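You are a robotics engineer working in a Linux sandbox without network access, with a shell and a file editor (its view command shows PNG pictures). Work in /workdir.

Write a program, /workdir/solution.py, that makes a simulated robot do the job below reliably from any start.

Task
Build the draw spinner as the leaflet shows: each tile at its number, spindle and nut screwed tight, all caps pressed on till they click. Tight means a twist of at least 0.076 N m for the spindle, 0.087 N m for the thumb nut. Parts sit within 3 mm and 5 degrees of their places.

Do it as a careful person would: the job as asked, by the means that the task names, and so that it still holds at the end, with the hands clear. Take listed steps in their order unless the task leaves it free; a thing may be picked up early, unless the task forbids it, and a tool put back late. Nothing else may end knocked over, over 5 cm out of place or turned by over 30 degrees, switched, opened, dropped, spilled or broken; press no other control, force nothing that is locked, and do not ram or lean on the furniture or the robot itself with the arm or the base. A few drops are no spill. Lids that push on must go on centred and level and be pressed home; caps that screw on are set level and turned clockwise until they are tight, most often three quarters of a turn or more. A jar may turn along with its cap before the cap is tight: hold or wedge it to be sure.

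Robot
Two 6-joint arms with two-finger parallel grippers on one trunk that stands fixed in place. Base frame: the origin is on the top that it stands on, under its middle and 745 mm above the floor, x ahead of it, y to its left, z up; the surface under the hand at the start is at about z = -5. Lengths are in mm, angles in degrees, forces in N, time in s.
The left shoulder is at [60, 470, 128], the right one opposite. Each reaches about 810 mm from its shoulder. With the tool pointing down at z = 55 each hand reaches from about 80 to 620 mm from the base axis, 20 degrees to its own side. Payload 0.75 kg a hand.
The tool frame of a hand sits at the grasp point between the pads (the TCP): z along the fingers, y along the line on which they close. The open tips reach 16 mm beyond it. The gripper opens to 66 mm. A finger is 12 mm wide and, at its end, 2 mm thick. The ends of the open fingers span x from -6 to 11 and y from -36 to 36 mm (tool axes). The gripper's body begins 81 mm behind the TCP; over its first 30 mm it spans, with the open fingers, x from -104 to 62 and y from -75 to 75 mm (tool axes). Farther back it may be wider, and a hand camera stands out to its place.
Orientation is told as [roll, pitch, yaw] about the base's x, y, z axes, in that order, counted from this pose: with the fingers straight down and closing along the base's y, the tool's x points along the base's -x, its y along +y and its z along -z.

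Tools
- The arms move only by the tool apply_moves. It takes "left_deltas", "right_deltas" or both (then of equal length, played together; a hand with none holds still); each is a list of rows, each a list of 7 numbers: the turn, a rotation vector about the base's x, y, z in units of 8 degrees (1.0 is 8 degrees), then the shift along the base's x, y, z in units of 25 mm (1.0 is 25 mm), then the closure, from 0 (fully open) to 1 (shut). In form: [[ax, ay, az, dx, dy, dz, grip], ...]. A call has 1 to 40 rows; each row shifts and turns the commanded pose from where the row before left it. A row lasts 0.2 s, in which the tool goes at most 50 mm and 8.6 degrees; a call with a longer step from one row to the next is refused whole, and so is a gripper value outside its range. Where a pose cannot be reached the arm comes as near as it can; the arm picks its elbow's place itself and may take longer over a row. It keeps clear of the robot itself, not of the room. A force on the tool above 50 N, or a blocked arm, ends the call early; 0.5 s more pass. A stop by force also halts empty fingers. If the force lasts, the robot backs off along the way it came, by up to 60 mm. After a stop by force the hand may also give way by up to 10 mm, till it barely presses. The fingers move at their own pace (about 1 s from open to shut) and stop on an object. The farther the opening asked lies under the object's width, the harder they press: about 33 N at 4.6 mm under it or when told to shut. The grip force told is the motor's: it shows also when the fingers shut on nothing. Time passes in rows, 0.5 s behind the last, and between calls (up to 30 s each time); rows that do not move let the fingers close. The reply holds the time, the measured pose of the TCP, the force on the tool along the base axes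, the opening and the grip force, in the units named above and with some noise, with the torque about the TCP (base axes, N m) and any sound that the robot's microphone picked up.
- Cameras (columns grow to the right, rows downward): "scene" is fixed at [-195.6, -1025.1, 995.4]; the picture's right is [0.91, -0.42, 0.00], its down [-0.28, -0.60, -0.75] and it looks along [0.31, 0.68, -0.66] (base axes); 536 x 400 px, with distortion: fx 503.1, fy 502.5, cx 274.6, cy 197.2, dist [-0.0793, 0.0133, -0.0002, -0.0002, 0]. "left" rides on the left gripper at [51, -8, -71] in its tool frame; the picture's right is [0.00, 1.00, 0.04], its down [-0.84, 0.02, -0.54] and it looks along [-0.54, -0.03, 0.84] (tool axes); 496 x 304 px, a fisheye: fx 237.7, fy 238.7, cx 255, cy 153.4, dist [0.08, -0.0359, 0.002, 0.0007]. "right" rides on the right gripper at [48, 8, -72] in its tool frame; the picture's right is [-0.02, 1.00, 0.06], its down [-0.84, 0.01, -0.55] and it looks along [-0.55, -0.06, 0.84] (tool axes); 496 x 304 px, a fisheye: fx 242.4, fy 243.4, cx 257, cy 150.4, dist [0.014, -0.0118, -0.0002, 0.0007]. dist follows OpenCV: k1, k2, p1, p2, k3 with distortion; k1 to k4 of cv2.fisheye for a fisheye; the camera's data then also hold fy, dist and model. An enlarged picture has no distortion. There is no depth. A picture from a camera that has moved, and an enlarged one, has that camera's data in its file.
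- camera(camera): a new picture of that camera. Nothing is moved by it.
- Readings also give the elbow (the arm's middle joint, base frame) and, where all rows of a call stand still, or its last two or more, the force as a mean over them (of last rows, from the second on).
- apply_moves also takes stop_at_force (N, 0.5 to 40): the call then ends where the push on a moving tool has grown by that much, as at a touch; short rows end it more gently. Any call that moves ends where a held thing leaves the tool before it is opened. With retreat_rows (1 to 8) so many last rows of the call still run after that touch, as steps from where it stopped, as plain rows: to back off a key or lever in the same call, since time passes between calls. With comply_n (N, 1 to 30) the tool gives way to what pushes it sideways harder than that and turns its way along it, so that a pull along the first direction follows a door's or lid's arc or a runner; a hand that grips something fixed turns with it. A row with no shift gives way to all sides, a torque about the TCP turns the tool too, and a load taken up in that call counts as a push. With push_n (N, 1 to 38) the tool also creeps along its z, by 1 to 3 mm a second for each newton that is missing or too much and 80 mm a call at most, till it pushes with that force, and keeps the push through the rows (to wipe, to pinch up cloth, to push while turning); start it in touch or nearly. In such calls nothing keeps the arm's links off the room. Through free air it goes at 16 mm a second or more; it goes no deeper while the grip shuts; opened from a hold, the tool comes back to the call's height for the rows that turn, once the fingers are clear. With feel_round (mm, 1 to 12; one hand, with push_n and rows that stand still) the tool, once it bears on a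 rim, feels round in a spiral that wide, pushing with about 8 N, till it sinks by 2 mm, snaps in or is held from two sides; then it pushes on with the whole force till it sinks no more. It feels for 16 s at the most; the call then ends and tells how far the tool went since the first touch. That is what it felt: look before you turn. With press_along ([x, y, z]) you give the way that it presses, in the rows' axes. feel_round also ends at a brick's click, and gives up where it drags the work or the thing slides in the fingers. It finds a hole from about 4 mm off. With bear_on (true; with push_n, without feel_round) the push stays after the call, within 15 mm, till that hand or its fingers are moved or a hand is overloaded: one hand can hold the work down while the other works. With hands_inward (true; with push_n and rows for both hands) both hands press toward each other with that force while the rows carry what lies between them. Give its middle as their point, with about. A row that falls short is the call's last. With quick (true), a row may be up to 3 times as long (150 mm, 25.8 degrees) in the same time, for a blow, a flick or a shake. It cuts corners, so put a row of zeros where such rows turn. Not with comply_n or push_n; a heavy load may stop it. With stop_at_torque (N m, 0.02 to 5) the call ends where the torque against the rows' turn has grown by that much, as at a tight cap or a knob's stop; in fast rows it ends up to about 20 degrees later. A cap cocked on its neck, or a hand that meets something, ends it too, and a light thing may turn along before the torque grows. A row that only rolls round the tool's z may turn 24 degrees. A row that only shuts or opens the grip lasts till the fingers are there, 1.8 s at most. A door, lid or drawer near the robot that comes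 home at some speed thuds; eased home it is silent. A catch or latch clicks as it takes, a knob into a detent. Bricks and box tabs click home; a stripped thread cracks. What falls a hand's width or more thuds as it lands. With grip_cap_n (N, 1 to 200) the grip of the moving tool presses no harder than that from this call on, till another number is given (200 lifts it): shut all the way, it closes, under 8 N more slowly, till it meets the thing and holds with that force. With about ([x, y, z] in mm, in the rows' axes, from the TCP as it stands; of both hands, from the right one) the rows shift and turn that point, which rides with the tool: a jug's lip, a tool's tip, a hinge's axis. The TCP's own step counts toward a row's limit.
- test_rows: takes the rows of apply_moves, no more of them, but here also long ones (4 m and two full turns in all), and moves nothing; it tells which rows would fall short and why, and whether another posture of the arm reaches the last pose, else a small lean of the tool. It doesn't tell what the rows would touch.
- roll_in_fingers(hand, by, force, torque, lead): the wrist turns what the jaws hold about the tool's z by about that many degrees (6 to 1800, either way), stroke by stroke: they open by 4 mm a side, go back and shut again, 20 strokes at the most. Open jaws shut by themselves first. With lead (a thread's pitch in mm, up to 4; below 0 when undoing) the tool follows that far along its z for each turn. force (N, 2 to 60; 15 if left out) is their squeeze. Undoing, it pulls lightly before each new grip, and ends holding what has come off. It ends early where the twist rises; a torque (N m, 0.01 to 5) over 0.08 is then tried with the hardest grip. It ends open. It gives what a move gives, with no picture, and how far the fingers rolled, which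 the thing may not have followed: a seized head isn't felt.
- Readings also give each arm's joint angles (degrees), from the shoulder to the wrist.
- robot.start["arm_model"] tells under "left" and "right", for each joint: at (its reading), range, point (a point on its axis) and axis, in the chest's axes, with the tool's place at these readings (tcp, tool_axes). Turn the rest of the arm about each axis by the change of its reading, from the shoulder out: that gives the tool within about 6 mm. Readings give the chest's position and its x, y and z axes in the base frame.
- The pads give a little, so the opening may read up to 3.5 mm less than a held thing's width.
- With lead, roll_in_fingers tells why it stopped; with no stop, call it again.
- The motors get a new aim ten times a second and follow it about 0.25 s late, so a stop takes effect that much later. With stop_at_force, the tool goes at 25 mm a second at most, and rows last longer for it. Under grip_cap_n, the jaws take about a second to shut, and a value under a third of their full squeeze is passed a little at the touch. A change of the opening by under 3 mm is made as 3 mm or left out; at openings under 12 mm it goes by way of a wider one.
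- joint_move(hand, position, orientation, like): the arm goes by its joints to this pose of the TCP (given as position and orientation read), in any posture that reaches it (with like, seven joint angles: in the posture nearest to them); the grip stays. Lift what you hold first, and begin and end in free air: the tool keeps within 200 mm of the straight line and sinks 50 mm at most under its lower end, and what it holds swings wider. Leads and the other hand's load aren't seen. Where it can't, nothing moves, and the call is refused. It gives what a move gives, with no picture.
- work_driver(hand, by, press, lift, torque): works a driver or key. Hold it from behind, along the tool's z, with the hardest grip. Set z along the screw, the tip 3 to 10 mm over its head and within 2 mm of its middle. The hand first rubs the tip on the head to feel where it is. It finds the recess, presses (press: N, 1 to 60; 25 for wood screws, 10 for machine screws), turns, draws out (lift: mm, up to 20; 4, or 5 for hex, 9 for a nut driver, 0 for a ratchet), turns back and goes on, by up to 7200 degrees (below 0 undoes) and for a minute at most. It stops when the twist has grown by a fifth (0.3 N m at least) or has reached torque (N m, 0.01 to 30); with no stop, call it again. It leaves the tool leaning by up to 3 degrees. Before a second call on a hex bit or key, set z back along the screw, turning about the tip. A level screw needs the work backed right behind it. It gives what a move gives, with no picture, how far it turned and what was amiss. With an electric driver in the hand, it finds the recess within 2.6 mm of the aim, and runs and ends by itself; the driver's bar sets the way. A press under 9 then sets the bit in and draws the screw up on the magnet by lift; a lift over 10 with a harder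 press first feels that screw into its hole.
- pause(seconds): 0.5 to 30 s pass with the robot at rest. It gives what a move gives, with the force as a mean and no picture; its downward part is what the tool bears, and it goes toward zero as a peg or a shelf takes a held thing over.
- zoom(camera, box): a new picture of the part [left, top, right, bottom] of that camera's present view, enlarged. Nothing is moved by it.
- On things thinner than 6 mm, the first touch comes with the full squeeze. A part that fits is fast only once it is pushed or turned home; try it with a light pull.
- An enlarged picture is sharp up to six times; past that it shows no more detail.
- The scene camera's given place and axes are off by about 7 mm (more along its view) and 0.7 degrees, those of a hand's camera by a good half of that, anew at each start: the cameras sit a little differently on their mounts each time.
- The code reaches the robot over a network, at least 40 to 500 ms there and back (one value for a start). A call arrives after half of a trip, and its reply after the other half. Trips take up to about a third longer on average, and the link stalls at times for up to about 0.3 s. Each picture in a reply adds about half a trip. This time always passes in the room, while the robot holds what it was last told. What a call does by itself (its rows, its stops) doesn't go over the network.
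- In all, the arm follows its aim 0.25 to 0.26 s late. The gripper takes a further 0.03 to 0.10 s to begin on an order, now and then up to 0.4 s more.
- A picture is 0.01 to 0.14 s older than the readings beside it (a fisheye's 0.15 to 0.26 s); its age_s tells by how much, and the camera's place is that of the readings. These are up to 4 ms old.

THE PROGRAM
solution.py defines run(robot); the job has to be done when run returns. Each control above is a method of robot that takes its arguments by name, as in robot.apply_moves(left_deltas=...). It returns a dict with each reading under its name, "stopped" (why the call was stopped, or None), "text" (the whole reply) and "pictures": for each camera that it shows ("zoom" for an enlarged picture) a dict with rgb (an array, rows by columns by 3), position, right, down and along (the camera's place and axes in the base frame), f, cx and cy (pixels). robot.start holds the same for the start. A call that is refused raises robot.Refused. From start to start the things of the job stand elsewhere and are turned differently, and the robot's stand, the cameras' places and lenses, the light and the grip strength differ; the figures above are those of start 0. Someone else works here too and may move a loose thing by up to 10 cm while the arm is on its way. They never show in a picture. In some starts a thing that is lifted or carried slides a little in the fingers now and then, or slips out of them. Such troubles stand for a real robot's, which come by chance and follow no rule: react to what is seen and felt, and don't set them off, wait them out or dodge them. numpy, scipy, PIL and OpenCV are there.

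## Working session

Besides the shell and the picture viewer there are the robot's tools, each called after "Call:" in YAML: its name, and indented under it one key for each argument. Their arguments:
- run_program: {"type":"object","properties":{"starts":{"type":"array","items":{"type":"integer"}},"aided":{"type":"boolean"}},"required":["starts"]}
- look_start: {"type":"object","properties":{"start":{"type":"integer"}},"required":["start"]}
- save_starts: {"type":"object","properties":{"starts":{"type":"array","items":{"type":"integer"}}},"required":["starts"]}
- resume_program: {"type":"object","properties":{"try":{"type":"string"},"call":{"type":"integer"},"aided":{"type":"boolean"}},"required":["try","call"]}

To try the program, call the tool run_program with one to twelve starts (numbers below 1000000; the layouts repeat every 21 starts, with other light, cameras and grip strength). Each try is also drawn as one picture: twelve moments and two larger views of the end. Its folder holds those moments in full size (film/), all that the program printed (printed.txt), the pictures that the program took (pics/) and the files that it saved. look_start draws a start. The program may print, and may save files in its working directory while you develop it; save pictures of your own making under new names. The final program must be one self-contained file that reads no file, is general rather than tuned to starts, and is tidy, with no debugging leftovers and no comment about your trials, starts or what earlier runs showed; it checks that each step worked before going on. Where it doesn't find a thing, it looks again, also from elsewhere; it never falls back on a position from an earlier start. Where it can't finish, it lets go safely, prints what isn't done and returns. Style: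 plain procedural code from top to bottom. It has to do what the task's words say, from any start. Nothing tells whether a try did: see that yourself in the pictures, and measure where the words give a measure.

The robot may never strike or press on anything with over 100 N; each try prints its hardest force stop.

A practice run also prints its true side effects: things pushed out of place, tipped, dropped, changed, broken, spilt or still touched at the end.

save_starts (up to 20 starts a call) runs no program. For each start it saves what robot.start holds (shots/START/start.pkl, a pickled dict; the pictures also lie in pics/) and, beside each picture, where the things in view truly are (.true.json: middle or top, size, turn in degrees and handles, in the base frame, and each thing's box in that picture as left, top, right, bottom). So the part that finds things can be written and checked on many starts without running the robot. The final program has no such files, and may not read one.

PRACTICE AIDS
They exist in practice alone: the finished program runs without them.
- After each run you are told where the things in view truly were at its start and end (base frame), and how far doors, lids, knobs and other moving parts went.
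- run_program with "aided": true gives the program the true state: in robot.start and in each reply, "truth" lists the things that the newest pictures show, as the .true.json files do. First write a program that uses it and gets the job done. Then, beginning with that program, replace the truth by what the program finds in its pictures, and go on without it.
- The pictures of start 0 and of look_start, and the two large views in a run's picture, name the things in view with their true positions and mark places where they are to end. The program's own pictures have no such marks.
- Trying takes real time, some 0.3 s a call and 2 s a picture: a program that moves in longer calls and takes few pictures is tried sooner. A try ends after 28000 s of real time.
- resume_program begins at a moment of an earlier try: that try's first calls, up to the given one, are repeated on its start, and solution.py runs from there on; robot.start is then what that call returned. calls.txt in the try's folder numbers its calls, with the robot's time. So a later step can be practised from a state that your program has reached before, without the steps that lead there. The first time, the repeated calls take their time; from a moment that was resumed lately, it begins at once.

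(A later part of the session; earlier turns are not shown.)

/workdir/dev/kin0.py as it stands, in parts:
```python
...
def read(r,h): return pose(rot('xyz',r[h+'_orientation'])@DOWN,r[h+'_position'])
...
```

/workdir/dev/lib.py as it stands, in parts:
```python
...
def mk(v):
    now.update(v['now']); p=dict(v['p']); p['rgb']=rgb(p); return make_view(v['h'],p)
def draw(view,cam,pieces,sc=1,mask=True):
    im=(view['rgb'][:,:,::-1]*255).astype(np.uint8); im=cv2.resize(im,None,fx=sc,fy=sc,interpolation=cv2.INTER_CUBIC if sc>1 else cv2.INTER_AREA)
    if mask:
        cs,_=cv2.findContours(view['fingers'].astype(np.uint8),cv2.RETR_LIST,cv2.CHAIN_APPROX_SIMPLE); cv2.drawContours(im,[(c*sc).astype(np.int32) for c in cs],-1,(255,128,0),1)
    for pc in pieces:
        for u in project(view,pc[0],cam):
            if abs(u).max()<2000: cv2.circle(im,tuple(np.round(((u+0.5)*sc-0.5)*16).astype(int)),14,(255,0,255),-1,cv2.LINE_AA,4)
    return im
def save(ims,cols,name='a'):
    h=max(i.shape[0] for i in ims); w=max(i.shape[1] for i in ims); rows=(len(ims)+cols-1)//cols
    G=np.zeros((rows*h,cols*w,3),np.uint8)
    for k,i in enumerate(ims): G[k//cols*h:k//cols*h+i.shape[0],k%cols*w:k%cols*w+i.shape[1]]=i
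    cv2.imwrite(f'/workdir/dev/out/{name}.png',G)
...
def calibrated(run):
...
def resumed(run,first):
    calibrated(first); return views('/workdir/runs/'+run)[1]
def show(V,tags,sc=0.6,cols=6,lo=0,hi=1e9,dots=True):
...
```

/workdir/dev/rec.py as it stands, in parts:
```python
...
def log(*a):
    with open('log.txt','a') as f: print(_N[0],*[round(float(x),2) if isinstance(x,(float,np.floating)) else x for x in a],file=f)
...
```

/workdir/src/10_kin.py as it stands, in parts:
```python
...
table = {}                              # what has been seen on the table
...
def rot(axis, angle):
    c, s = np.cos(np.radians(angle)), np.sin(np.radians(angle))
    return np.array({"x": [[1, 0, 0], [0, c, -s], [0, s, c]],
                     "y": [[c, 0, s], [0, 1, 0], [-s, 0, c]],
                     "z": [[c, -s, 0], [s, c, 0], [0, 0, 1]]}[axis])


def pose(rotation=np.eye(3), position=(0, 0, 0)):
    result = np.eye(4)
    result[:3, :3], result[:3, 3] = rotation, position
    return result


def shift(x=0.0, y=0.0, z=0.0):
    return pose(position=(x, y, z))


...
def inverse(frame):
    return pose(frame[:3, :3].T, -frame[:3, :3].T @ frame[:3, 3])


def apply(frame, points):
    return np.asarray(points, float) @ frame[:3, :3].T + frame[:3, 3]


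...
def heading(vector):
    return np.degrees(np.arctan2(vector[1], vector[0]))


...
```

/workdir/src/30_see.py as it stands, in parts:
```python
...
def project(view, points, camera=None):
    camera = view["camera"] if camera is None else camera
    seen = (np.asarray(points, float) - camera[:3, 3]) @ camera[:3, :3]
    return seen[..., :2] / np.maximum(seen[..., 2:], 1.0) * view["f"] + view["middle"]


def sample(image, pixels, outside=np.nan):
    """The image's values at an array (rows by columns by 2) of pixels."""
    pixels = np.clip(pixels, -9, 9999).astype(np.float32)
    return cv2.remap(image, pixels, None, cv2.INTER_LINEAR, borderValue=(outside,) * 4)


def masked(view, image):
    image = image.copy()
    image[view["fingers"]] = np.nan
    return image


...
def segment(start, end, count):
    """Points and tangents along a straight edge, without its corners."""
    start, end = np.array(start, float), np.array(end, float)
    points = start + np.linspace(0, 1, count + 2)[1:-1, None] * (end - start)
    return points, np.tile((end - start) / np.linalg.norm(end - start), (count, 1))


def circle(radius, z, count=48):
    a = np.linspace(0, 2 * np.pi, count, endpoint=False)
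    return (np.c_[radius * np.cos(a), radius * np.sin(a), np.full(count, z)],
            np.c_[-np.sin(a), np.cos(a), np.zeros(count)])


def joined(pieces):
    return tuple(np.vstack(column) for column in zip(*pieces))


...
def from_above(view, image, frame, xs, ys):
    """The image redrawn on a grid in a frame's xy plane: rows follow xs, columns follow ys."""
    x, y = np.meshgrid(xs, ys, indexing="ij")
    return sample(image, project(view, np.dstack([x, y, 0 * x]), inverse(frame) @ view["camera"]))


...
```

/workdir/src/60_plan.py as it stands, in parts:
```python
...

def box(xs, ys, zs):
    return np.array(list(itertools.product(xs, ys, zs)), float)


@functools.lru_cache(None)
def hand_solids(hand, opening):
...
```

Call:
run_program:
  starts: [21,22,23,24,25,26,27,28,29,30,31]
  aided: true

```text
start 21: the program ran to its end; ended at 123 s after 84 calls; force stops 0; side effects: none; picture: runs/025_start21/film.png
truly, at the start (base frame, mm): yellow team tile middle [147.0, 90.0, 2.0], turned 39.0 degrees; green team tile middle [396.0, 376.0, 2.0], turned -73.0 degrees; red team tile middle [175.0, 331.0, 2.0], turned 67.0 degrees; blue team tile middle [498.0, 120.0, 2.0], turned 101.0 degrees; purple team tile middle [380.0, -400.0, 2.0], turned 46.0 degrees; ball bearing middle [245.0, -357.0, 0.0], turned 1.0 degrees; spinner arrow middle [327.0, 145.0, 5.0], turned -46.0 degrees; white spacer middle [115.0, -235.0, 0.0], turned -53.0 degrees; brass stud cap middle [110.0, -132.0, 2.0], turned -93.0 degrees; brass stud cap middle [202.0, -231.0, 2.0], turned -72.0 degrees; brass stud cap middle [171.0, -223.0, 2.0], turned 29.0 degrees; brass stud cap middle [60.0, -315.0, 2.0], turned -143.0 degrees; brass stud cap middle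 [362.0, -521.0, 2.0], turned -67.0 degrees; spindle middle [418.0, -234.0, 39.0], turned -88.0 degrees; thumb nut middle [360.0, -258.0, 1.0], turned -113.0 degrees; green end cap middle [196.0, -460.0, 4.0], turned 166.0 degrees
truly, at the end (base frame, mm): yellow team tile middle [147.0, 90.0, 2.0], turned 39.0 degrees; green team tile middle [396.0, 376.0, 2.0], turned -73.0 degrees; red team tile middle [175.0, 331.0, 2.0], turned 67.0 degrees; blue team tile middle [498.0, 120.0, 2.0], turned 101.0 degrees; purple team tile middle [380.0, -400.0, 2.0], turned 46.0 degrees; ball bearing middle [245.0, -357.0, 0.0], turned 1.0 degrees; spinner arrow middle [327.0, 145.0, 5.0], turned -46.0 degrees; white spacer middle [115.0, -235.0, 0.0], turned -53.0 degrees; brass stud cap middle [110.0, -132.0, 2.0], turned -93.0 degrees; brass stud cap middle [202.0, -231.0, 2.0], turned -72.0 degrees; brass stud cap middle [171.0, -223.0, 2.0], turned 29.0 degrees; brass stud cap middle [60.0, -315.0, 2.0], turned -143.0 degrees; brass stud cap middle [362.0, -521.0, 2.0], turned -67.0 degrees; spindle middle [418.0, -234.0, 39.0], turned -88.0 degrees; thumb nut middle [360.0, -258.0, 1.0], turned -113.0 degrees; green end cap middle [196.0, -460.0, 4.0], turned 166.0 degrees

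start 22: the program ran to its end; ended at 110 s after 84 calls; force stops 0; side effects: none; picture: runs/025_start22/film.png
truly, at the start (base frame, mm): yellow team tile middle [342.0, 265.0, -2.0], turned 100.0 degrees; green team tile middle [245.0, 246.0, -2.0], turned -180.0 degrees; red team tile middle [495.0, -266.0, -2.0], turned 66.0 degrees; blue team tile middle [416.0, 294.0, -2.0], turned -65.0 degrees; purple team tile middle [249.0, 417.0, -2.0], turned 43.0 degrees; ball bearing middle [302.0, -277.0, -4.0], turned 18.0 degrees; spinner arrow middle [416.0, 473.0, 1.0], turned 135.0 degrees; white spacer middle [208.0, -197.0, -4.0], turned -20.0 degrees; brass stud cap middle [147.0, 57.0, -2.0], turned 8.0 degrees; brass stud cap middle [296.0, -335.0, -2.0], turned 117.0 degrees; brass stud cap middle [262.0, -129.0, -2.0], turned -142.0 degrees; brass stud cap middle [283.0, -234.0, -2.0], turned -63.0 degrees; brass stud cap middle [392.0, -215.0, -2.0], turned 69.0 degrees; spindle middle [394.0, -100.0, 1.0], turned -11.0 degrees; thumb nut middle [70.0, -198.0, -3.0], turned 179.0 degrees; green end cap middle [105.0, -329.0, 0.0], turned -24.0 degrees
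truly, at the end (base frame, mm): yellow team tile middle [342.0, 265.0, -2.0], turned 100.0 degrees; green team tile middle [245.0, 246.0, -2.0], turned -180.0 degrees; red team tile middle [495.0, -266.0, -2.0], turned 66.0 degrees; blue team tile middle [416.0, 294.0, -2.0], turned -65.0 degrees; purple team tile middle [249.0, 417.0, -2.0], turned 43.0 degrees; ball bearing middle [302.0, -277.0, -4.0], turned 18.0 degrees; spinner arrow middle [416.0, 473.0, 1.0], turned 135.0 degrees; white spacer middle [208.0, -197.0, -4.0], turned -20.0 degrees; brass stud cap middle [147.0, 57.0, -2.0], turned 8.0 degrees; brass stud cap middle [296.0, -335.0, -2.0], turned 117.0 degrees; brass stud cap middle [262.0, -129.0, -2.0], turned -142.0 degrees; brass stud cap middle [283.0, -234.0, -2.0], turned -63.0 degrees; brass stud cap middle [392.0, -215.0, -2.0], turned 69.0 degrees; spindle middle [394.0, -100.0, 1.0], turned -11.0 degrees; thumb nut middle [70.0, -198.0, -3.0], turned 179.0 degrees; green end cap middle [105.0, -329.0, 0.0], turned -24.0 degrees

start 23: the program ran to its end; ended at 118 s after 84 calls; force stops 0; side effects: none; picture: runs/025_start23/film.png
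truly, at the start (base frame, mm): yellow team tile middle [137.0, 267.0, 2.0], turned -150.0 degrees; green team tile middle [437.0, 288.0, 2.0], turned 158.0 degrees; red team tile middle [-14.0, 256.0, 2.0], turned 34.0 degrees; blue team tile middle [264.0, 383.0, 2.0], turned -82.0 degrees; purple team tile middle [324.0, 221.0, 2.0], turned -98.0 degrees; ball bearing middle [145.0, -231.0, 0.0], turned 97.0 degrees; spinner arrow middle [283.0, -492.0, 5.0], turned -32.0 degrees; white spacer middle [419.0, -87.0, 0.0], turned 63.0 degrees; brass stud cap middle [233.0, -398.0, 2.0], turned 152.0 degrees; brass stud cap middle [184.0, -185.0, 2.0], turned -69.0 degrees; brass stud cap middle [400.0, 156.0, 2.0], turned -92.0 degrees; brass stud cap middle [324.0, -306.0, 2.0], turned -112.0 degrees; brass stud cap middle [173.0, -291.0, 2.0], turned 76.0 degrees; spindle middle [363.0, -251.0, 5.0], turned -97.0 degrees; thumb nut middle [109.0, -106.0, 1.0], turned 165.0 degrees; green end cap middle [254.0, -293.0, 4.0], turned 93.0 degrees
truly, at the end (base frame, mm): yellow team tile middle [137.0, 267.0, 2.0], turned -150.0 degrees; green team tile middle [437.0, 288.0, 2.0], turned 158.0 degrees; red team tile middle [-14.0, 256.0, 2.0], turned 34.0 degrees; blue team tile middle [264.0, 383.0, 2.0], turned -82.0 degrees; purple team tile middle [324.0, 221.0, 2.0], turned -98.0 degrees; ball bearing middle [145.0, -231.0, 0.0], turned 97.0 degrees; spinner arrow middle [283.0, -492.0, 5.0], turned -32.0 degrees; white spacer middle [419.0, -87.0, 0.0], turned 63.0 degrees; brass stud cap middle [233.0, -398.0, 2.0], turned 152.0 degrees; brass stud cap middle [184.0, -185.0, 2.0], turned -69.0 degrees; brass stud cap middle [400.0, 156.0, 2.0], turned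 -92.0 degrees; brass stud cap middle [324.0, -306.0, 2.0], turned -112.0 degrees; brass stud cap middle [173.0, -291.0, 2.0], turned 76.0 degrees; spindle middle [363.0, -251.0, 5.0], turned -97.0 degrees; thumb nut middle [109.0, -106.0, 1.0], turned 165.0 degrees; green end cap middle [254.0, -293.0, 4.0], turned 93.0 degrees

start 24: the program ran to its end; ended at 105 s after 84 calls; force stops 0; side effects: none; picture: runs/025_start24/film.png
truly, at the start (base frame, mm): yellow team tile middle [256.0, 333.0, 1.0], turned -147.0 degrees; green team tile middle [386.0, 224.0, 1.0], turned 81.0 degrees; red team tile middle [513.0, 398.0, 1.0], turned 35.0 degrees; blue team tile middle [263.0, 437.0, 1.0], turned -48.0 degrees; purple team tile middle [493.0, 261.0, 1.0], turned 59.0 degrees; ball bearing middle [404.0, -249.0, -1.0], turned -15.0 degrees; spinner arrow middle [108.0, -283.0, 4.0], turned -166.0 degrees; white spacer middle [466.0, -171.0, -1.0], turned 174.0 degrees; brass stud cap middle [296.0, -129.0, 0.0], turned 170.0 degrees; brass stud cap middle [373.0, -196.0, 0.0], turned -94.0 degrees; brass stud cap middle [134.0, -133.0, 0.0], turned -26.0 degrees; brass stud cap middle [302.0, -311.0, 0.0], turned 161.0 degrees; brass stud cap middle [290.0, -196.0, 0.0], turned -52.0 degrees; spindle middle [418.0, -186.0, 38.0], turned -87.0 degrees; thumb nut middle [252.0, -259.0, 0.0], turned 64.0 degrees; green end cap middle [148.0, -335.0, 2.0], turned -157.0 degrees
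truly, at the end (base frame, mm): yellow team tile middle [256.0, 333.0, 1.0], turned -147.0 degrees; green team tile middle [386.0, 224.0, 1.0], turned 81.0 degrees; red team tile middle [513.0, 398.0, 1.0], turned 35.0 degrees; blue team tile middle [263.0, 437.0, 1.0], turned -48.0 degrees; purple team tile middle [493.0, 261.0, 1.0], turned 59.0 degrees; ball bearing middle [404.0, -249.0, -1.0], turned -15.0 degrees; spinner arrow middle [108.0, -283.0, 4.0], turned -166.0 degrees; white spacer middle [466.0, -171.0, -1.0], turned 174.0 degrees; brass stud cap middle [296.0, -129.0, 0.0], turned 170.0 degrees; brass stud cap middle [373.0, -196.0, 0.0], turned -94.0 degrees; brass stud cap middle [134.0, -133.0, 0.0], turned -26.0 degrees; brass stud cap middle [302.0, -311.0, 0.0], turned 161.0 degrees; brass stud cap middle [290.0, -196.0, 0.0], turned -52.0 degrees; spindle middle [418.0, -186.0, 38.0], turned -87.0 degrees; thumb nut middle [252.0, -259.0, 0.0], turned 64.0 degrees; green end cap middle [148.0, -335.0, 2.0], turned -157.0 degrees

start 25: the program ran to its end; ended at 137 s after 84 calls; force stops 0; side effects: none; picture: runs/025_start25/film.png
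truly, at the start (base frame, mm): yellow team tile middle [474.0, 320.0, 4.0], turned 24.0 degrees; green team tile middle [541.0, -343.0, 4.0], turned 57.0 degrees; red team tile middle [274.0, 256.0, 4.0], turned -110.0 degrees; blue team tile middle [454.0, 220.0, 4.0], turned -79.0 degrees; purple team tile middle [120.0, 125.0, 4.0], turned 122.0 degrees; ball bearing middle [256.0, -340.0, 2.0], turned -25.0 degrees; spinner arrow middle [233.0, 396.0, 7.0], turned 42.0 degrees; white spacer middle [240.0, -137.0, 2.0], turned 14.0 degrees; brass stud cap middle [113.0, -201.0, 4.0], turned 3.0 degrees; brass stud cap middle [320.0, -463.0, 4.0], turned 148.0 degrees; brass stud cap middle [142.0, -223.0, 4.0], turned -75.0 degrees; brass stud cap middle [505.0, -117.0, 4.0], turned 83.0 degrees; brass stud cap middle [308.0, -326.0, 4.0], turned -132.0 degrees; spindle middle [486.0, -155.0, 41.0], turned -72.0 degrees; thumb nut middle [194.0, -340.0, 3.0], turned -68.0 degrees; green end cap middle [345.0, -385.0, 5.0], turned 139.0 degrees
truly, at the end (base frame, mm): yellow team tile middle [474.0, 320.0, 4.0], turned 24.0 degrees; green team tile middle [541.0, -343.0, 4.0], turned 57.0 degrees; red team tile middle [274.0, 256.0, 4.0], turned -110.0 degrees; blue team tile middle [454.0, 220.0, 4.0], turned -79.0 degrees; purple team tile middle [120.0, 125.0, 4.0], turned 122.0 degrees; ball bearing middle [256.0, -340.0, 2.0], turned -25.0 degrees; spinner arrow middle [233.0, 396.0, 7.0], turned 42.0 degrees; white spacer middle [240.0, -137.0, 2.0], turned 14.0 degrees; brass stud cap middle [113.0, -201.0, 4.0], turned 3.0 degrees; brass stud cap middle [320.0, -463.0, 4.0], turned 148.0 degrees; brass stud cap middle [142.0, -223.0, 4.0], turned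 -75.0 degrees; brass stud cap middle [505.0, -117.0, 4.0], turned 83.0 degrees; brass stud cap middle [308.0, -326.0, 4.0], turned -132.0 degrees; spindle middle [486.0, -155.0, 41.0], turned -72.0 degrees; thumb nut middle [194.0, -340.0, 3.0], turned -68.0 degrees; green end cap middle [345.0, -385.0, 5.0], turned 139.0 degrees

start 26: the program ran to its end; ended at 128 s after 84 calls; force stops 0; side effects: none; picture: runs/025_start26/film.png
truly, at the start (base frame, mm): yellow team tile middle [364.0, 372.0, -2.0], turned 9.0 degrees; green team tile middle [356.0, 225.0, -2.0], turned 76.0 degrees; red team tile middle [471.0, 240.0, -2.0], turned 99.0 degrees; blue team tile middle [166.0, 298.0, -2.0], turned -37.0 degrees; purple team tile middle [531.0, 331.0, -2.0], turned -16.0 degrees; ball bearing middle [153.0, -195.0, -4.0], turned 166.0 degrees; spinner arrow middle [573.0, -318.0, 1.0], turned -35.0 degrees; white spacer middle [247.0, -412.0, -4.0], turned -19.0 degrees; brass stud cap middle [254.0, -141.0, -2.0], turned 23.0 degrees; brass stud cap middle [199.0, -147.0, -2.0], turned 117.0 degrees; brass stud cap middle [199.0, -261.0, -2.0], turned -72.0 degrees; brass stud cap middle [114.0, -263.0, -2.0], turned 27.0 degrees; brass stud cap middle [338.0, -244.0, -2.0], turned -3.0 degrees; spindle middle [389.0, -170.0, 1.0], turned 86.0 degrees; thumb nut middle [405.0, -281.0, -3.0], turned -165.0 degrees; green end cap middle [257.0, -332.0, -1.0], turned 161.0 degrees
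truly, at the end (base frame, mm): yellow team tile middle [364.0, 372.0, -2.0], turned 9.0 degrees; green team tile middle [356.0, 225.0, -2.0], turned 76.0 degrees; red team tile middle [471.0, 240.0, -2.0], turned 99.0 degrees; blue team tile middle [166.0, 298.0, -2.0], turned -37.0 degrees; purple team tile middle [531.0, 331.0, -2.0], turned -16.0 degrees; ball bearing middle [153.0, -195.0, -4.0], turned 166.0 degrees; spinner arrow middle [573.0, -318.0, 1.0], turned -35.0 degrees; white spacer middle [247.0, -412.0, -4.0], turned -19.0 degrees; brass stud cap middle [254.0, -141.0, -2.0], turned 23.0 degrees; brass stud cap middle [199.0, -147.0, -2.0], turned 117.0 degrees; brass stud cap middle [199.0, -261.0, -2.0], turned -72.0 degrees; brass stud cap middle [114.0, -263.0, -2.0], turned 27.0 degrees; brass stud cap middle [338.0, -244.0, -2.0], turned -3.0 degrees; spindle middle [389.0, -170.0, 1.0], turned 86.0 degrees; thumb nut middle [405.0, -281.0, -3.0], turned -165.0 degrees; green end cap middle [257.0, -332.0, -1.0], turned 161.0 degrees

start 27: the program ran to its end; ended at 107 s after 84 calls; force stops 0; side effects: none; picture: runs/025_start27/film.png
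truly, at the start (base frame, mm): yellow team tile middle [293.0, 352.0, 4.0], turned 78.0 degrees; green team tile middle [350.0, -373.0, 4.0], turned 110.0 degrees; red team tile middle [89.0, 175.0, 4.0], turned -152.0 degrees; blue team tile middle [83.0, 290.0, 4.0], turned -177.0 degrees; purple team tile middle [232.0, 199.0, 4.0], turned -95.0 degrees; ball bearing middle [201.0, -435.0, 2.0], turned 46.0 degrees; spinner arrow middle [320.0, 202.0, 7.0], turned -113.0 degrees; white spacer middle [125.0, -269.0, 2.0], turned 139.0 degrees; brass stud cap middle [185.0, -222.0, 4.0], turned -102.0 degrees; brass stud cap middle [289.0, -316.0, 4.0], turned -8.0 degrees; brass stud cap middle [32.0, -321.0, 4.0], turned 68.0 degrees; brass stud cap middle [153.0, -359.0, 4.0], turned 5.0 degrees; brass stud cap middle [365.0, -244.0, 4.0], turned -145.0 degrees; spindle middle [291.0, -193.0, 7.0], turned 32.0 degrees; thumb nut middle [147.0, -318.0, 3.0], turned -24.0 degrees; green end cap middle [81.0, -308.0, 5.0], turned -47.0 degrees
truly, at the end (base frame, mm): yellow team tile middle [293.0, 352.0, 4.0], turned 78.0 degrees; green team tile middle [350.0, -373.0, 4.0], turned 110.0 degrees; red team tile middle [89.0, 175.0, 4.0], turned -152.0 degrees; blue team tile middle [83.0, 290.0, 4.0], turned -177.0 degrees; purple team tile middle [232.0, 199.0, 4.0], turned -95.0 degrees; ball bearing middle [201.0, -435.0, 2.0], turned 46.0 degrees; spinner arrow middle [320.0, 202.0, 7.0], turned -113.0 degrees; white spacer middle [125.0, -269.0, 2.0], turned 139.0 degrees; brass stud cap middle [185.0, -222.0, 4.0], turned -102.0 degrees; brass stud cap middle [289.0, -316.0, 4.0], turned -8.0 degrees; brass stud cap middle [32.0, -321.0, 4.0], turned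 68.0 degrees; brass stud cap middle [153.0, -359.0, 4.0], turned 5.0 degrees; brass stud cap middle [365.0, -244.0, 4.0], turned -145.0 degrees; spindle middle [291.0, -193.0, 7.0], turned 32.0 degrees; thumb nut middle [147.0, -318.0, 3.0], turned -24.0 degrees; green end cap middle [81.0, -308.0, 5.0], turned -47.0 degrees

start 28: the program ran to its end; ended at 118 s after 84 calls; force stops 0; side effects: none; picture: runs/025_start28/film.png
truly, at the start (base frame, mm): yellow team tile middle [234.0, 483.0, 6.0], turned -89.0 degrees; green team tile middle [443.0, 210.0, 6.0], turned -107.0 degrees; red team tile middle [350.0, 362.0, 6.0], turned -122.0 degrees; blue team tile middle [367.0, 223.0, 6.0], turned -106.0 degrees; purple team tile middle [253.0, 258.0, 6.0], turned 100.0 degrees; ball bearing middle [477.0, 100.0, 4.0], turned -42.0 degrees; spinner arrow middle [470.0, -290.0, 9.0], turned -97.0 degrees; white spacer middle [195.0, -305.0, 4.0], turned 83.0 degrees; brass stud cap middle [150.0, -60.0, 6.0], turned 89.0 degrees; brass stud cap middle [84.0, -46.0, 6.0], turned 86.0 degrees; brass stud cap middle [83.0, -154.0, 6.0], turned 53.0 degrees; brass stud cap middle [160.0, -225.0, 6.0], turned 93.0 degrees; brass stud cap middle [236.0, -208.0, 6.0], turned -66.0 degrees; spindle middle [293.0, -204.0, 9.0], turned 61.0 degrees; thumb nut middle [325.0, -288.0, 5.0], turned -146.0 degrees; green end cap middle [334.0, -379.0, 7.0], turned 155.0 degrees
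truly, at the end (base frame, mm): yellow team tile middle [234.0, 483.0, 6.0], turned -89.0 degrees; green team tile middle [443.0, 210.0, 6.0], turned -107.0 degrees; red team tile middle [350.0, 362.0, 6.0], turned -122.0 degrees; blue team tile middle [367.0, 223.0, 6.0], turned -106.0 degrees; purple team tile middle [253.0, 258.0, 6.0], turned 100.0 degrees; ball bearing middle [477.0, 100.0, 4.0], turned -42.0 degrees; spinner arrow middle [470.0, -290.0, 9.0], turned -97.0 degrees; white spacer middle [195.0, -305.0, 4.0], turned 83.0 degrees; brass stud cap middle [150.0, -60.0, 6.0], turned 89.0 degrees; brass stud cap middle [84.0, -46.0, 6.0], turned 86.0 degrees; brass stud cap middle [83.0, -154.0, 6.0], turned 53.0 degrees; brass stud cap middle [160.0, -225.0, 6.0], turned 93.0 degrees; brass stud cap middle [236.0, -208.0, 6.0], turned -66.0 degrees; spindle middle [293.0, -204.0, 9.0], turned 61.0 degrees; thumb nut middle [325.0, -288.0, 5.0], turned -146.0 degrees; green end cap middle [334.0, -379.0, 7.0], turned 155.0 degrees

start 29: the program ran to its end; ended at 102 s after 84 calls; force stops 0; side effects: none; picture: runs/025_start29/film.png
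truly, at the start (base frame, mm): yellow team tile middle [287.0, 284.0, 3.0], turned 102.0 degrees; green team tile middle [442.0, 192.0, 3.0], turned 102.0 degrees; red team tile middle [102.0, 129.0, 3.0], turned 59.0 degrees; blue team tile middle [352.0, 161.0, 3.0], turned -59.0 degrees; purple team tile middle [471.0, 380.0, 3.0], turned 147.0 degrees; ball bearing middle [479.0, -362.0, 1.0], turned 80.0 degrees; spinner arrow middle [566.0, -295.0, 6.0], turned 172.0 degrees; white spacer middle [131.0, -359.0, 1.0], turned 131.0 degrees; brass stud cap middle [299.0, -197.0, 2.0], turned -52.0 degrees; brass stud cap middle [187.0, -187.0, 2.0], turned 167.0 degrees; brass stud cap middle [294.0, -339.0, 2.0], turned 132.0 degrees; brass stud cap middle [423.0, -349.0, 2.0], turned 12.0 degrees; brass stud cap middle [351.0, -412.0, 2.0], turned 147.0 degrees; spindle middle [446.0, -229.0, 5.0], turned -91.0 degrees; thumb nut middle [482.0, 74.0, 2.0], turned -103.0 degrees; green end cap middle [349.0, -327.0, 4.0], turned 128.0 degrees
truly, at the end (base frame, mm): yellow team tile middle [287.0, 284.0, 3.0], turned 102.0 degrees; green team tile middle [442.0, 192.0, 3.0], turned 102.0 degrees; red team tile middle [102.0, 129.0, 3.0], turned 59.0 degrees; blue team tile middle [352.0, 161.0, 3.0], turned -59.0 degrees; purple team tile middle [471.0, 380.0, 3.0], turned 147.0 degrees; ball bearing middle [479.0, -362.0, 1.0], turned 80.0 degrees; spinner arrow middle [566.0, -295.0, 6.0], turned 172.0 degrees; white spacer middle [131.0, -359.0, 1.0], turned 131.0 degrees; brass stud cap middle [299.0, -197.0, 2.0], turned -52.0 degrees; brass stud cap middle [187.0, -187.0, 2.0], turned 167.0 degrees; brass stud cap middle [294.0, -339.0, 2.0],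 turned 132.0 degrees; brass stud cap middle [423.0, -349.0, 2.0], turned 12.0 degrees; brass stud cap middle [351.0, -412.0, 2.0], turned 147.0 degrees; spindle middle [446.0, -229.0, 5.0], turned -91.0 degrees; thumb nut middle [482.0, 74.0, 2.0], turned -103.0 degrees; green end cap middle [349.0, -327.0, 4.0], turned 128.0 degrees

start 30: the program ran to its end; ended at 119 s after 84 calls; force stops 0; side effects: none; picture: runs/025_start30/film.png
truly, at the start (base frame, mm): yellow team tile middle [371.0, 282.0, 5.0], turned -103.0 degrees; green team tile middle [499.0, 308.0, 5.0], turned 80.0 degrees; red team tile middle [192.0, 184.0, 5.0], turned -90.0 degrees; blue team tile middle [545.0, 196.0, 5.0], turned -73.0 degrees; purple team tile middle [425.0, -392.0, 5.0], turned -93.0 degrees; ball bearing middle [252.0, -511.0, 3.0], turned -157.0 degrees; spinner arrow middle [340.0, 136.0, 8.0], turned -77.0 degrees; white spacer middle [107.0, -161.0, 3.0], turned 148.0 degrees; brass stud cap middle [126.0, -362.0, 4.0], turned 111.0 degrees; brass stud cap middle [488.0, -195.0, 4.0], turned 12.0 degrees; brass stud cap middle [200.0, -339.0, 4.0], turned 135.0 degrees; brass stud cap middle [167.0, -350.0, 4.0], turned 169.0 degrees; brass stud cap middle [320.0, -466.0, 4.0], turned -54.0 degrees; spindle middle [338.0, -280.0, 7.0], turned -143.0 degrees; thumb nut middle [268.0, -372.0, 4.0], turned -91.0 degrees; green end cap middle [143.0, -288.0, 6.0], turned -132.0 degrees
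truly, at the end (base frame, mm): yellow team tile middle [371.0, 282.0, 5.0], turned -103.0 degrees; green team tile middle [499.0, 308.0, 5.0], turned 80.0 degrees; red team tile middle [192.0, 184.0, 5.0], turned -90.0 degrees; blue team tile middle [545.0, 196.0, 5.0], turned -73.0 degrees; purple team tile middle [425.0, -392.0, 5.0], turned -93.0 degrees; ball bearing middle [252.0, -511.0, 3.0], turned -157.0 degrees; spinner arrow middle [340.0, 136.0, 8.0], turned -77.0 degrees; white spacer middle [107.0, -161.0, 3.0], turned 148.0 degrees; brass stud cap middle [126.0, -362.0, 4.0], turned 111.0 degrees; brass stud cap middle [488.0, -195.0, 4.0], turned 12.0 degrees; brass stud cap middle [200.0, -339.0, 4.0], turned 135.0 degrees; brass stud cap middle [167.0, -350.0, 4.0], turned 169.0 degrees; brass stud cap middle [320.0, -466.0, 4.0], turned -54.0 degrees; spindle middle [338.0, -280.0, 7.0], turned -143.0 degrees; thumb nut middle [268.0, -372.0, 4.0], turned -91.0 degrees; green end cap middle [143.0, -288.0, 6.0], turned -132.0 degrees

start 31: the program ran to its end; ended at 132 s after 84 calls; force stops 0; side effects: none; picture: runs/025_start31/film.png
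truly, at the start (base frame, mm): yellow team tile middle [235.0, 180.0, 0.0], turned 4.0 degrees; green team tile middle [375.0, 165.0, 0.0], turned 97.0 degrees; red team tile middle [468.0, 198.0, 0.0], turned -111.0 degrees; blue team tile middle [428.0, 368.0, 0.0], turned 18.0 degrees; purple team tile middle [259.0, 352.0, 0.0], turned 19.0 degrees; ball bearing middle [222.0, -308.0, -2.0], turned -40.0 degrees; spinner arrow middle [339.0, -386.0, 3.0], turned -48.0 degrees; white spacer middle [87.0, -321.0, -2.0], turned -157.0 degrees; brass stud cap middle [154.0, -173.0, -1.0], turned 46.0 degrees; brass stud cap middle [57.0, -83.0, -1.0], turned -155.0 degrees; brass stud cap middle [90.0, -162.0, -1.0], turned 128.0 degrees; brass stud cap middle [162.0, -317.0, -1.0], turned -149.0 degrees; brass stud cap middle [239.0, -414.0, -1.0], turned -172.0 degrees; spindle middle [275.0, -175.0, 2.0], turned -117.0 degrees; thumb nut middle [450.0, -215.0, -1.0], turned -99.0 degrees; green end cap middle [64.0, -281.0, 1.0], turned 56.0 degrees
truly, at the end (base frame, mm): yellow team tile middle [235.0, 180.0, 0.0], turned 4.0 degrees; green team tile middle [375.0, 165.0, 0.0], turned 97.0 degrees; red team tile middle [468.0, 198.0, 0.0], turned -111.0 degrees; blue team tile middle [428.0, 368.0, 0.0], turned 18.0 degrees; purple team tile middle [259.0, 352.0, 0.0], turned 19.0 degrees; ball bearing middle [222.0, -308.0, -2.0], turned -40.0 degrees; spinner arrow middle [339.0, -386.0, 3.0], turned -48.0 degrees; white spacer middle [87.0, -321.0, -2.0], turned -157.0 degrees; brass stud cap middle [154.0, -173.0, -1.0], turned 46.0 degrees; brass stud cap middle [57.0, -83.0, -1.0], turned -155.0 degrees; brass stud cap middle [90.0, -162.0,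 -1.0], turned 128.0 degrees; brass stud cap middle [162.0, -317.0, -1.0], turned -149.0 degrees; brass stud cap middle [239.0, -414.0, -1.0], turned -172.0 degrees; spindle middle [275.0, -175.0, 2.0], turned -117.0 degrees; thumb nut middle [450.0, -215.0, -1.0], turned -99.0 degrees; green end cap middle [64.0, -281.0, 1.0], turned 56.0 degrees
```

```bash
cd /workdir && for s in 21 22 23 24 25 26 27 28 29 30 31; do tr '\n' ' ' < runs/025_start$s/log.txt | cut -c1-260; echo; done; cd dev; python3 -c "
from lib import *
ims=[]
for s in (21,22,23,27,29,30):
    S,V=calibrated('025_start%d'%s)
    ims+=[draw(mk(v),None,[],0.6,False) for v in V if v['tag']=='leaflet']
save(ims,4)"
```

```text
9 cam True 18 cam True 50 sightings 4 51 drift [-0.1  0.2 -0.2  0.1  0.1 -0.2] 83 sightings 6 84 drift [-0.3 -0.3 -0.3  0.   0.  -0.5] 84 [   0.     0.  -177.7  342.6  -94.4   22.3] 

9 cam True 18 cam True 50 sightings 6 51 drift [ 0.1 -0.2 -0.   0.1 -0.1  0.1] 83 sightings 6 84 drift [-0.2 -0.3 -0.8 -0.2  0.4 -0.2] 84 [   0.     0.  -179.3  306.8   69.2   17.4] 

9 cam True 18 cam True 50 sightings 6 51 drift [ 0.  -0.1  0.1  0.1 -0.1 -0. ] 83 sightings 6 84 drift [-0.2 -0.2 -0.4 -0.1  0.3 -0. ] 84 [  0.    0.  132.  256.8  13.3  18.9] 

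9 cam True 18 cam True 50 sightings 6 51 drift [ 0.  -0.   0.   0.2 -0.  -0.1] 83 sightings 6 84 drift [-0.  -0.1 -0.4 -0.2  0.2  0.1] 84 [  0.    0.  169.4 350.5  23.1  18.5] 

9 cam True 18 cam True 50 sightings 6 51 drift [ 0.  -0.3 -0.3  0.2  0.1 -0. ] 83 sightings 6 84 drift [-0.2  0.2 -0.1 -0.3 -0.  -0.3] 84 [   0.     0.  -166.3  337.9   34.    22.4] 

9 cam True 18 cam True 50 sightings 6 51 drift [-0.  -0.3 -0.4  0.1  0.2 -0.1] 83 sightings 6 84 drift [ 0.  -0.1 -0.3 -0.   0.2  0.1] 84 [  0.    0.  146.8 349.2  11.8  15.6] 

9 cam True 18 cam True 50 sightings 6 51 drift [ 0.1 -0.2 -0.1  0.1 -0.2  0.1] 83 sightings 6 84 drift [ 0.1 -0.  -0.1 -0.1  0.3  0.1] 84 [   0.     0.  -163.6  232.8  -20.9   20.9] 

9 cam True 18 cam True 50 sightings 6 51 drift [-0.  -0.2 -0.   0.1 -0.1  0. ] 83 sightings 6 84 drift [ 0.1 -0.   0.  -0.1 -0.2 -0. ] 84 [  0.    0.  157.1 349.6  -1.5  23.8] 

9 cam True 18 cam True 50 sightings 6 51 drift [-0.4 -0.3 -0.8  0.2  0.4 -0.7] 83 sightings 6 84 drift [-0.1 -0.1 -0.3 -0.2  0.1  0.1] 84 [   0.     0.  -177.4  386.4  -64.1   20.9] 

9 cam True 18 cam True 50 sightings 6 51 drift [ 0.3  0.2  0.3  0.  -0.2  0.4] 83 sightings 6 84 drift [ 0.  -0.1  0.2 -0.1 -0.3 -0.1] 84 [   0.     0.  -171.6  369.   -96.7   21.8] 

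9 cam True 18 cam True 50 sightings 6 51 drift [-0.1 -0.   0.1  0.2 -0.1  0. ] 83 sightings 6 84 drift [-0.1  0.3  0.  -0.2  0.1 -0.2] 84 [  0.    0.  167.2 287.3  -5.1  13.3] 
```

View /workdir/dev/out/a.png

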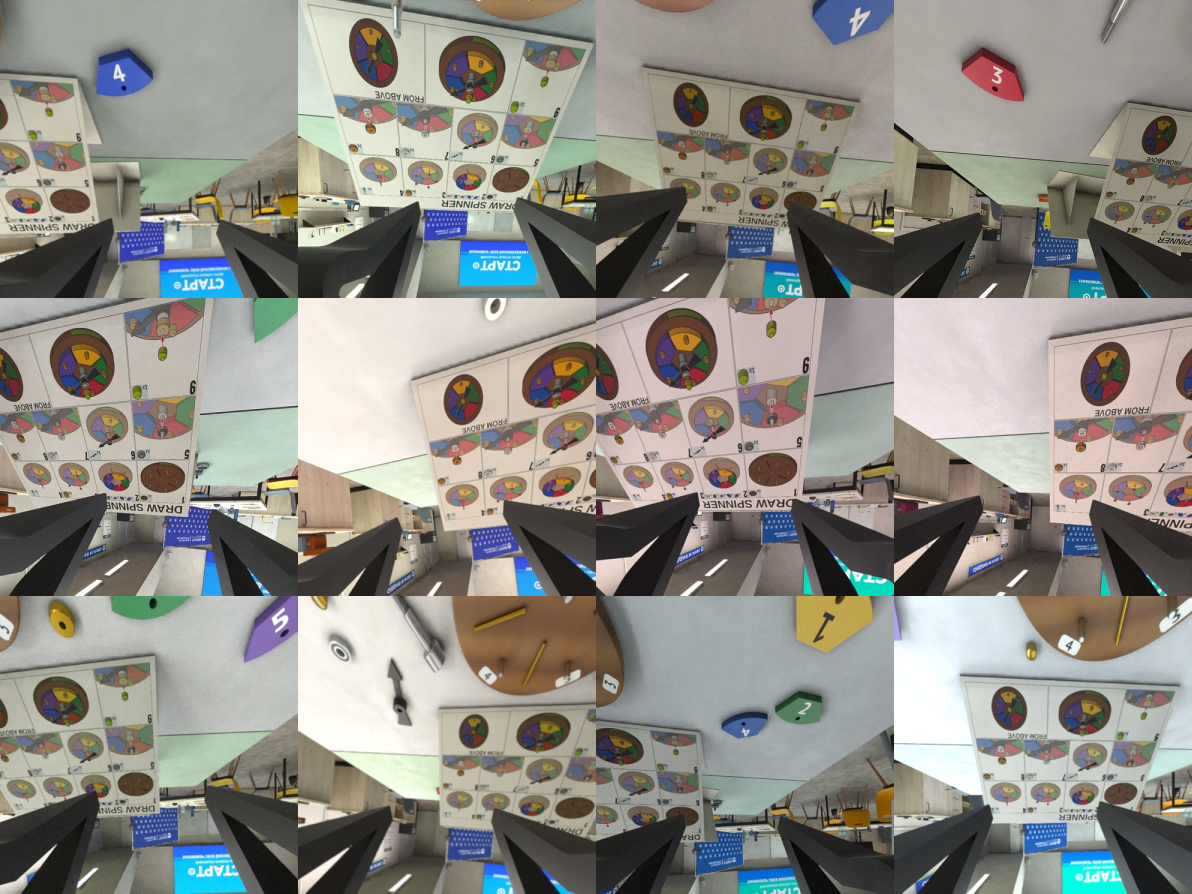

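```bash
cd /workdir/dev; cat > e4.py <<'E'
from lib import *
def ground(w,u,z):
    d=w['camera'][:3,:3]@np.r_[(np.array(u)-w['middle'])/w['f'],1]; c=w['camera'][:3,3]; return c+d*(z-c[2])/d[2]
ims=[]
for s,k,u1,u2 in ((30,1,(112,133),(477,147)),(22,0,(77,112),(440,168))):
    S,V=calibrated('025_start%d'%s); w=[mk(v) for v in V if v['tag']=='leaflet'][k]
    a,b=ground(w,u1,table['z']),ground(w,u2,table['z']); print(a,b,np.linalg.norm(a-b))
    for pitch in (50,55):
        F=pose(rot('z',heading(b-a)-90)@rot('y',-pitch),(a+b)/2)
        im=np.nan_to_num(from_above(w,w['rgb'],F,np.arange(380,-40,-1.),np.arange(250,-250,-1.)))[:,:,::-1]*255; im=im.astype(np.uint8).copy()
        for x in range(0,381,50): cv2.line(im,(0,380-x),(12,380-x),(0,0,255)); cv2.putText(im,str(x),(14,384-x),0,.35,(0,0,255))
        for y in range(-200,201,50): cv2.line(im,(250-y,408),(250-y,420),(0,0,255)); cv2.putText(im,str(y),(240-y,404),0,.35,(0,0,255))
        ims.append(cv2.resize(im,None,fx=1.4,fy=1.4))
save(ims,2)
E
python3 e4.py
```

```text
[ 513.99 -331.18   -3.17] [569.3   83.2   -3.17] 418.0544468001824
[521.53 -26.71  -7.62] [539.51 397.05  -7.62] 424.1488913167602
```

View /workdir/dev/out/a.png

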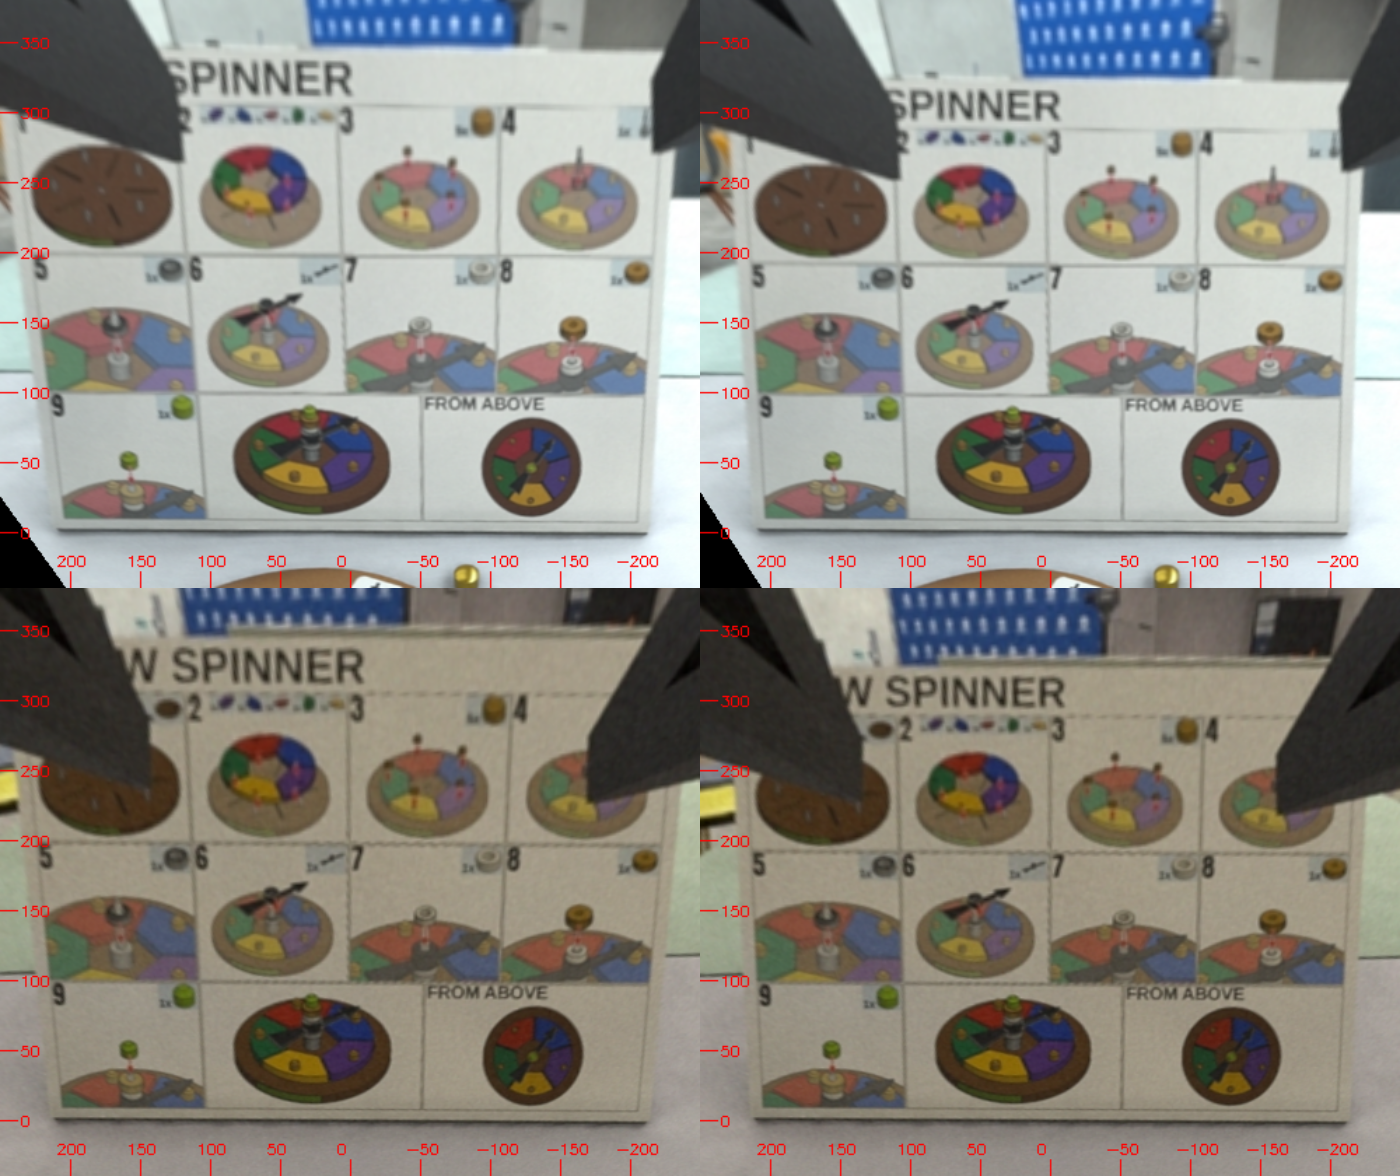

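```bash
cd /workdir; cat > src/47_leaflet.py <<'E'
# ---------------------------------------------------------------- the leaflet

LEAFLET = np.array([(0, -210, 0), (0, 210, 0), (300, 210, 0), (300, -210, 0)], float)
LEAFLET_SLOPE = 62
# The round drawings on it: middle and half axes, up the sheet and across it.
DRAWINGS = [(50, 26, 37, 55), (46, -129, 35, 35), (131, 52, 27, 40), (222, 152, 28, 45),
            (220, 52, 30, 39), (214, -50, 27, 39), (214, -152, 27, 39)]


def find_leaflet(views):
    """The pose in which the leaflet's drawings show darkest against the paper round them."""
    ring = circle(1, 0, 10)[0]
    rims = [np.vstack([ring * [a * size, b * size, 0] + [x, y, 0] for x, y, a, b in DRAWINGS])
            for size in (0.8, 1.2)]
    feet = box(np.arange(280, 750, 6), np.arange(-400, 400, 6), [table["z"]])
    shades = [masked(view, np.log(view["rgb"][..., 2] + 0.03)) for view in views]
    best = (0, None)
    for angle in range(-24, 25, 3):
        stand, score = pose(rot("z", angle) @ rot("y", -LEAFLET_SLOPE)), 0
        for view, shade in zip(views, shades):
            inner, outer = (sample(shade, project(view, apply(stand, rim) + feet[:, None]))
                            for rim in rims)
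            score = score + np.nan_to_num(np.tanh((outer - inner) / 0.4)).mean(1)
        if score.max() > best[0]:
            best = score.max(), shift(*feet[score.argmax()]) @ stand
    return best


E
python3 - <<'E'
s=open('/workdir/src/60_plan.py').read()
b='''def box(xs, ys, zs):
    return np.array(list(itertools.product(xs, ys, zs)), float)


'''
s=s.replace(b,''); open('/workdir/src/60_plan.py','w').write(s)
s=open('/workdir/src/30_see.py').read()
s=s.replace('def joined(',b+'def joined('); open('/workdir/src/30_see.py','w').write(s)
E
cd dev; cat > e5.py <<'E'
from lib import *
import time
ims=[]
for s in range(21,32):
    S,V=calibrated('025_start%d'%s); W=[mk(v) for v in V if v['tag']=='leaflet']; t=time.time(); sc,F=find_leaflet(W); print(s,sc,F[:3,3],heading(F[:,0]),time.time()-t)
    for w in W: ims.append(draw(w,inverse(F)@w['camera'],[segment(a,b,40) for a,b in zip(LEAFLET,np.roll(LEAFLET,1,0))],0.4,False))
save(ims,8)
E
python3 e5.py
```

```text
21 1.2828788 [ 490.   -166.     -2.66] -6.000000000000001 1.8717823028564453
22 1.2909104 [532.   182.    -7.62] -3.0000000000000004 1.8370754718780518
23 1.583827 [466.    2.   -6.1] 6.000000000000001 1.8577282428741455
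24 1.6020257 [ 532.   -106.     -6.47] 6.000000000000001 1.8385677337646484
25 1.272481 [580.   -40.    -2.57] 0.0 1.8649263381958008
26 1.6995666 [520.    74.    -9.35] -6.000000000000001 1.8320374488830566
27 1.3266506 [448.    26.    -4.08] 9.0 1.8992459774017334
28 1.62971 [532.    26.    -1.18] 0.0 1.8670103549957275
29 1.612386 [556.    -4.    -4.12] 9.0 1.9029202461242676
30 1.3524412 [ 538.   -130.     -3.17] -6.000000000000001 1.8712537288665771
31 1.5572054 [508.   20.  -11.7] -14.999999999999998 1.855198621749878
```

View /workdir/dev/out/a.png

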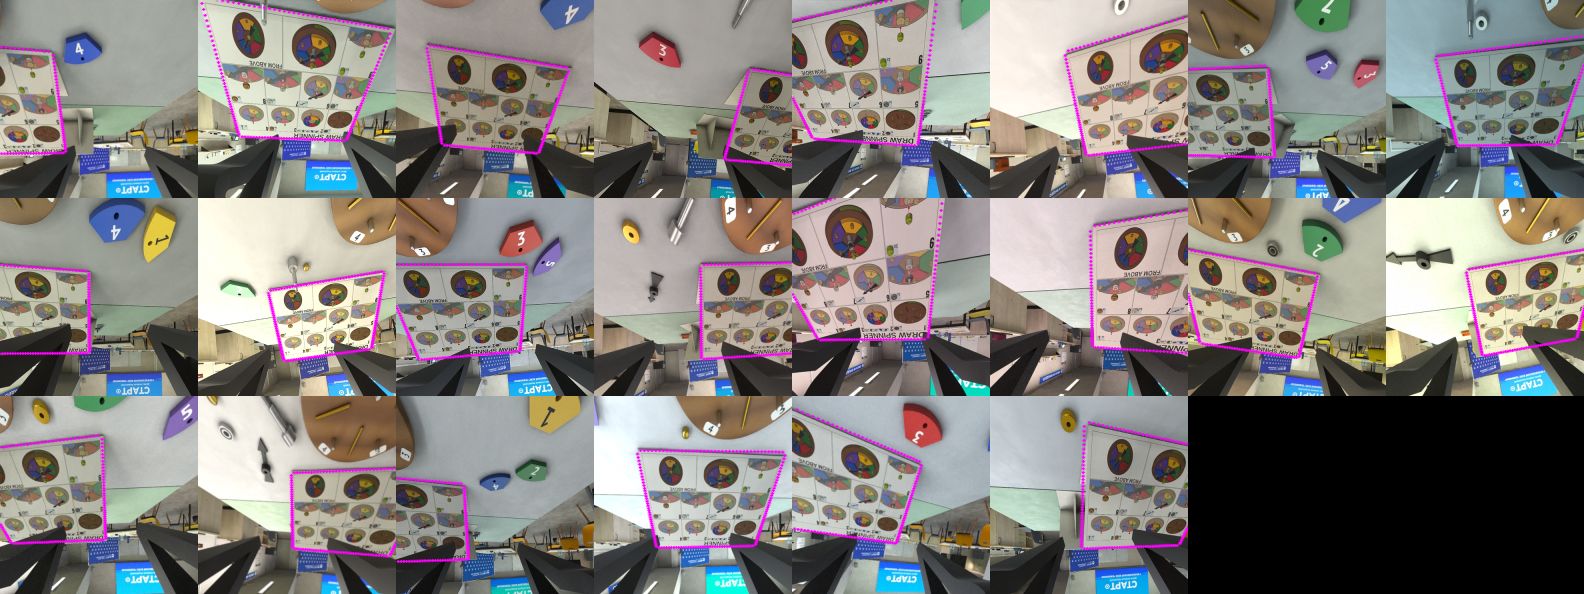

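```bash
cd /workdir/dev; python3 -c "
from lib import *
V=resumed('020_start3','014_start3'); show(V,['close','shut','held'],sc=1.05,cols=3)
"
```

```text
(no output)
```

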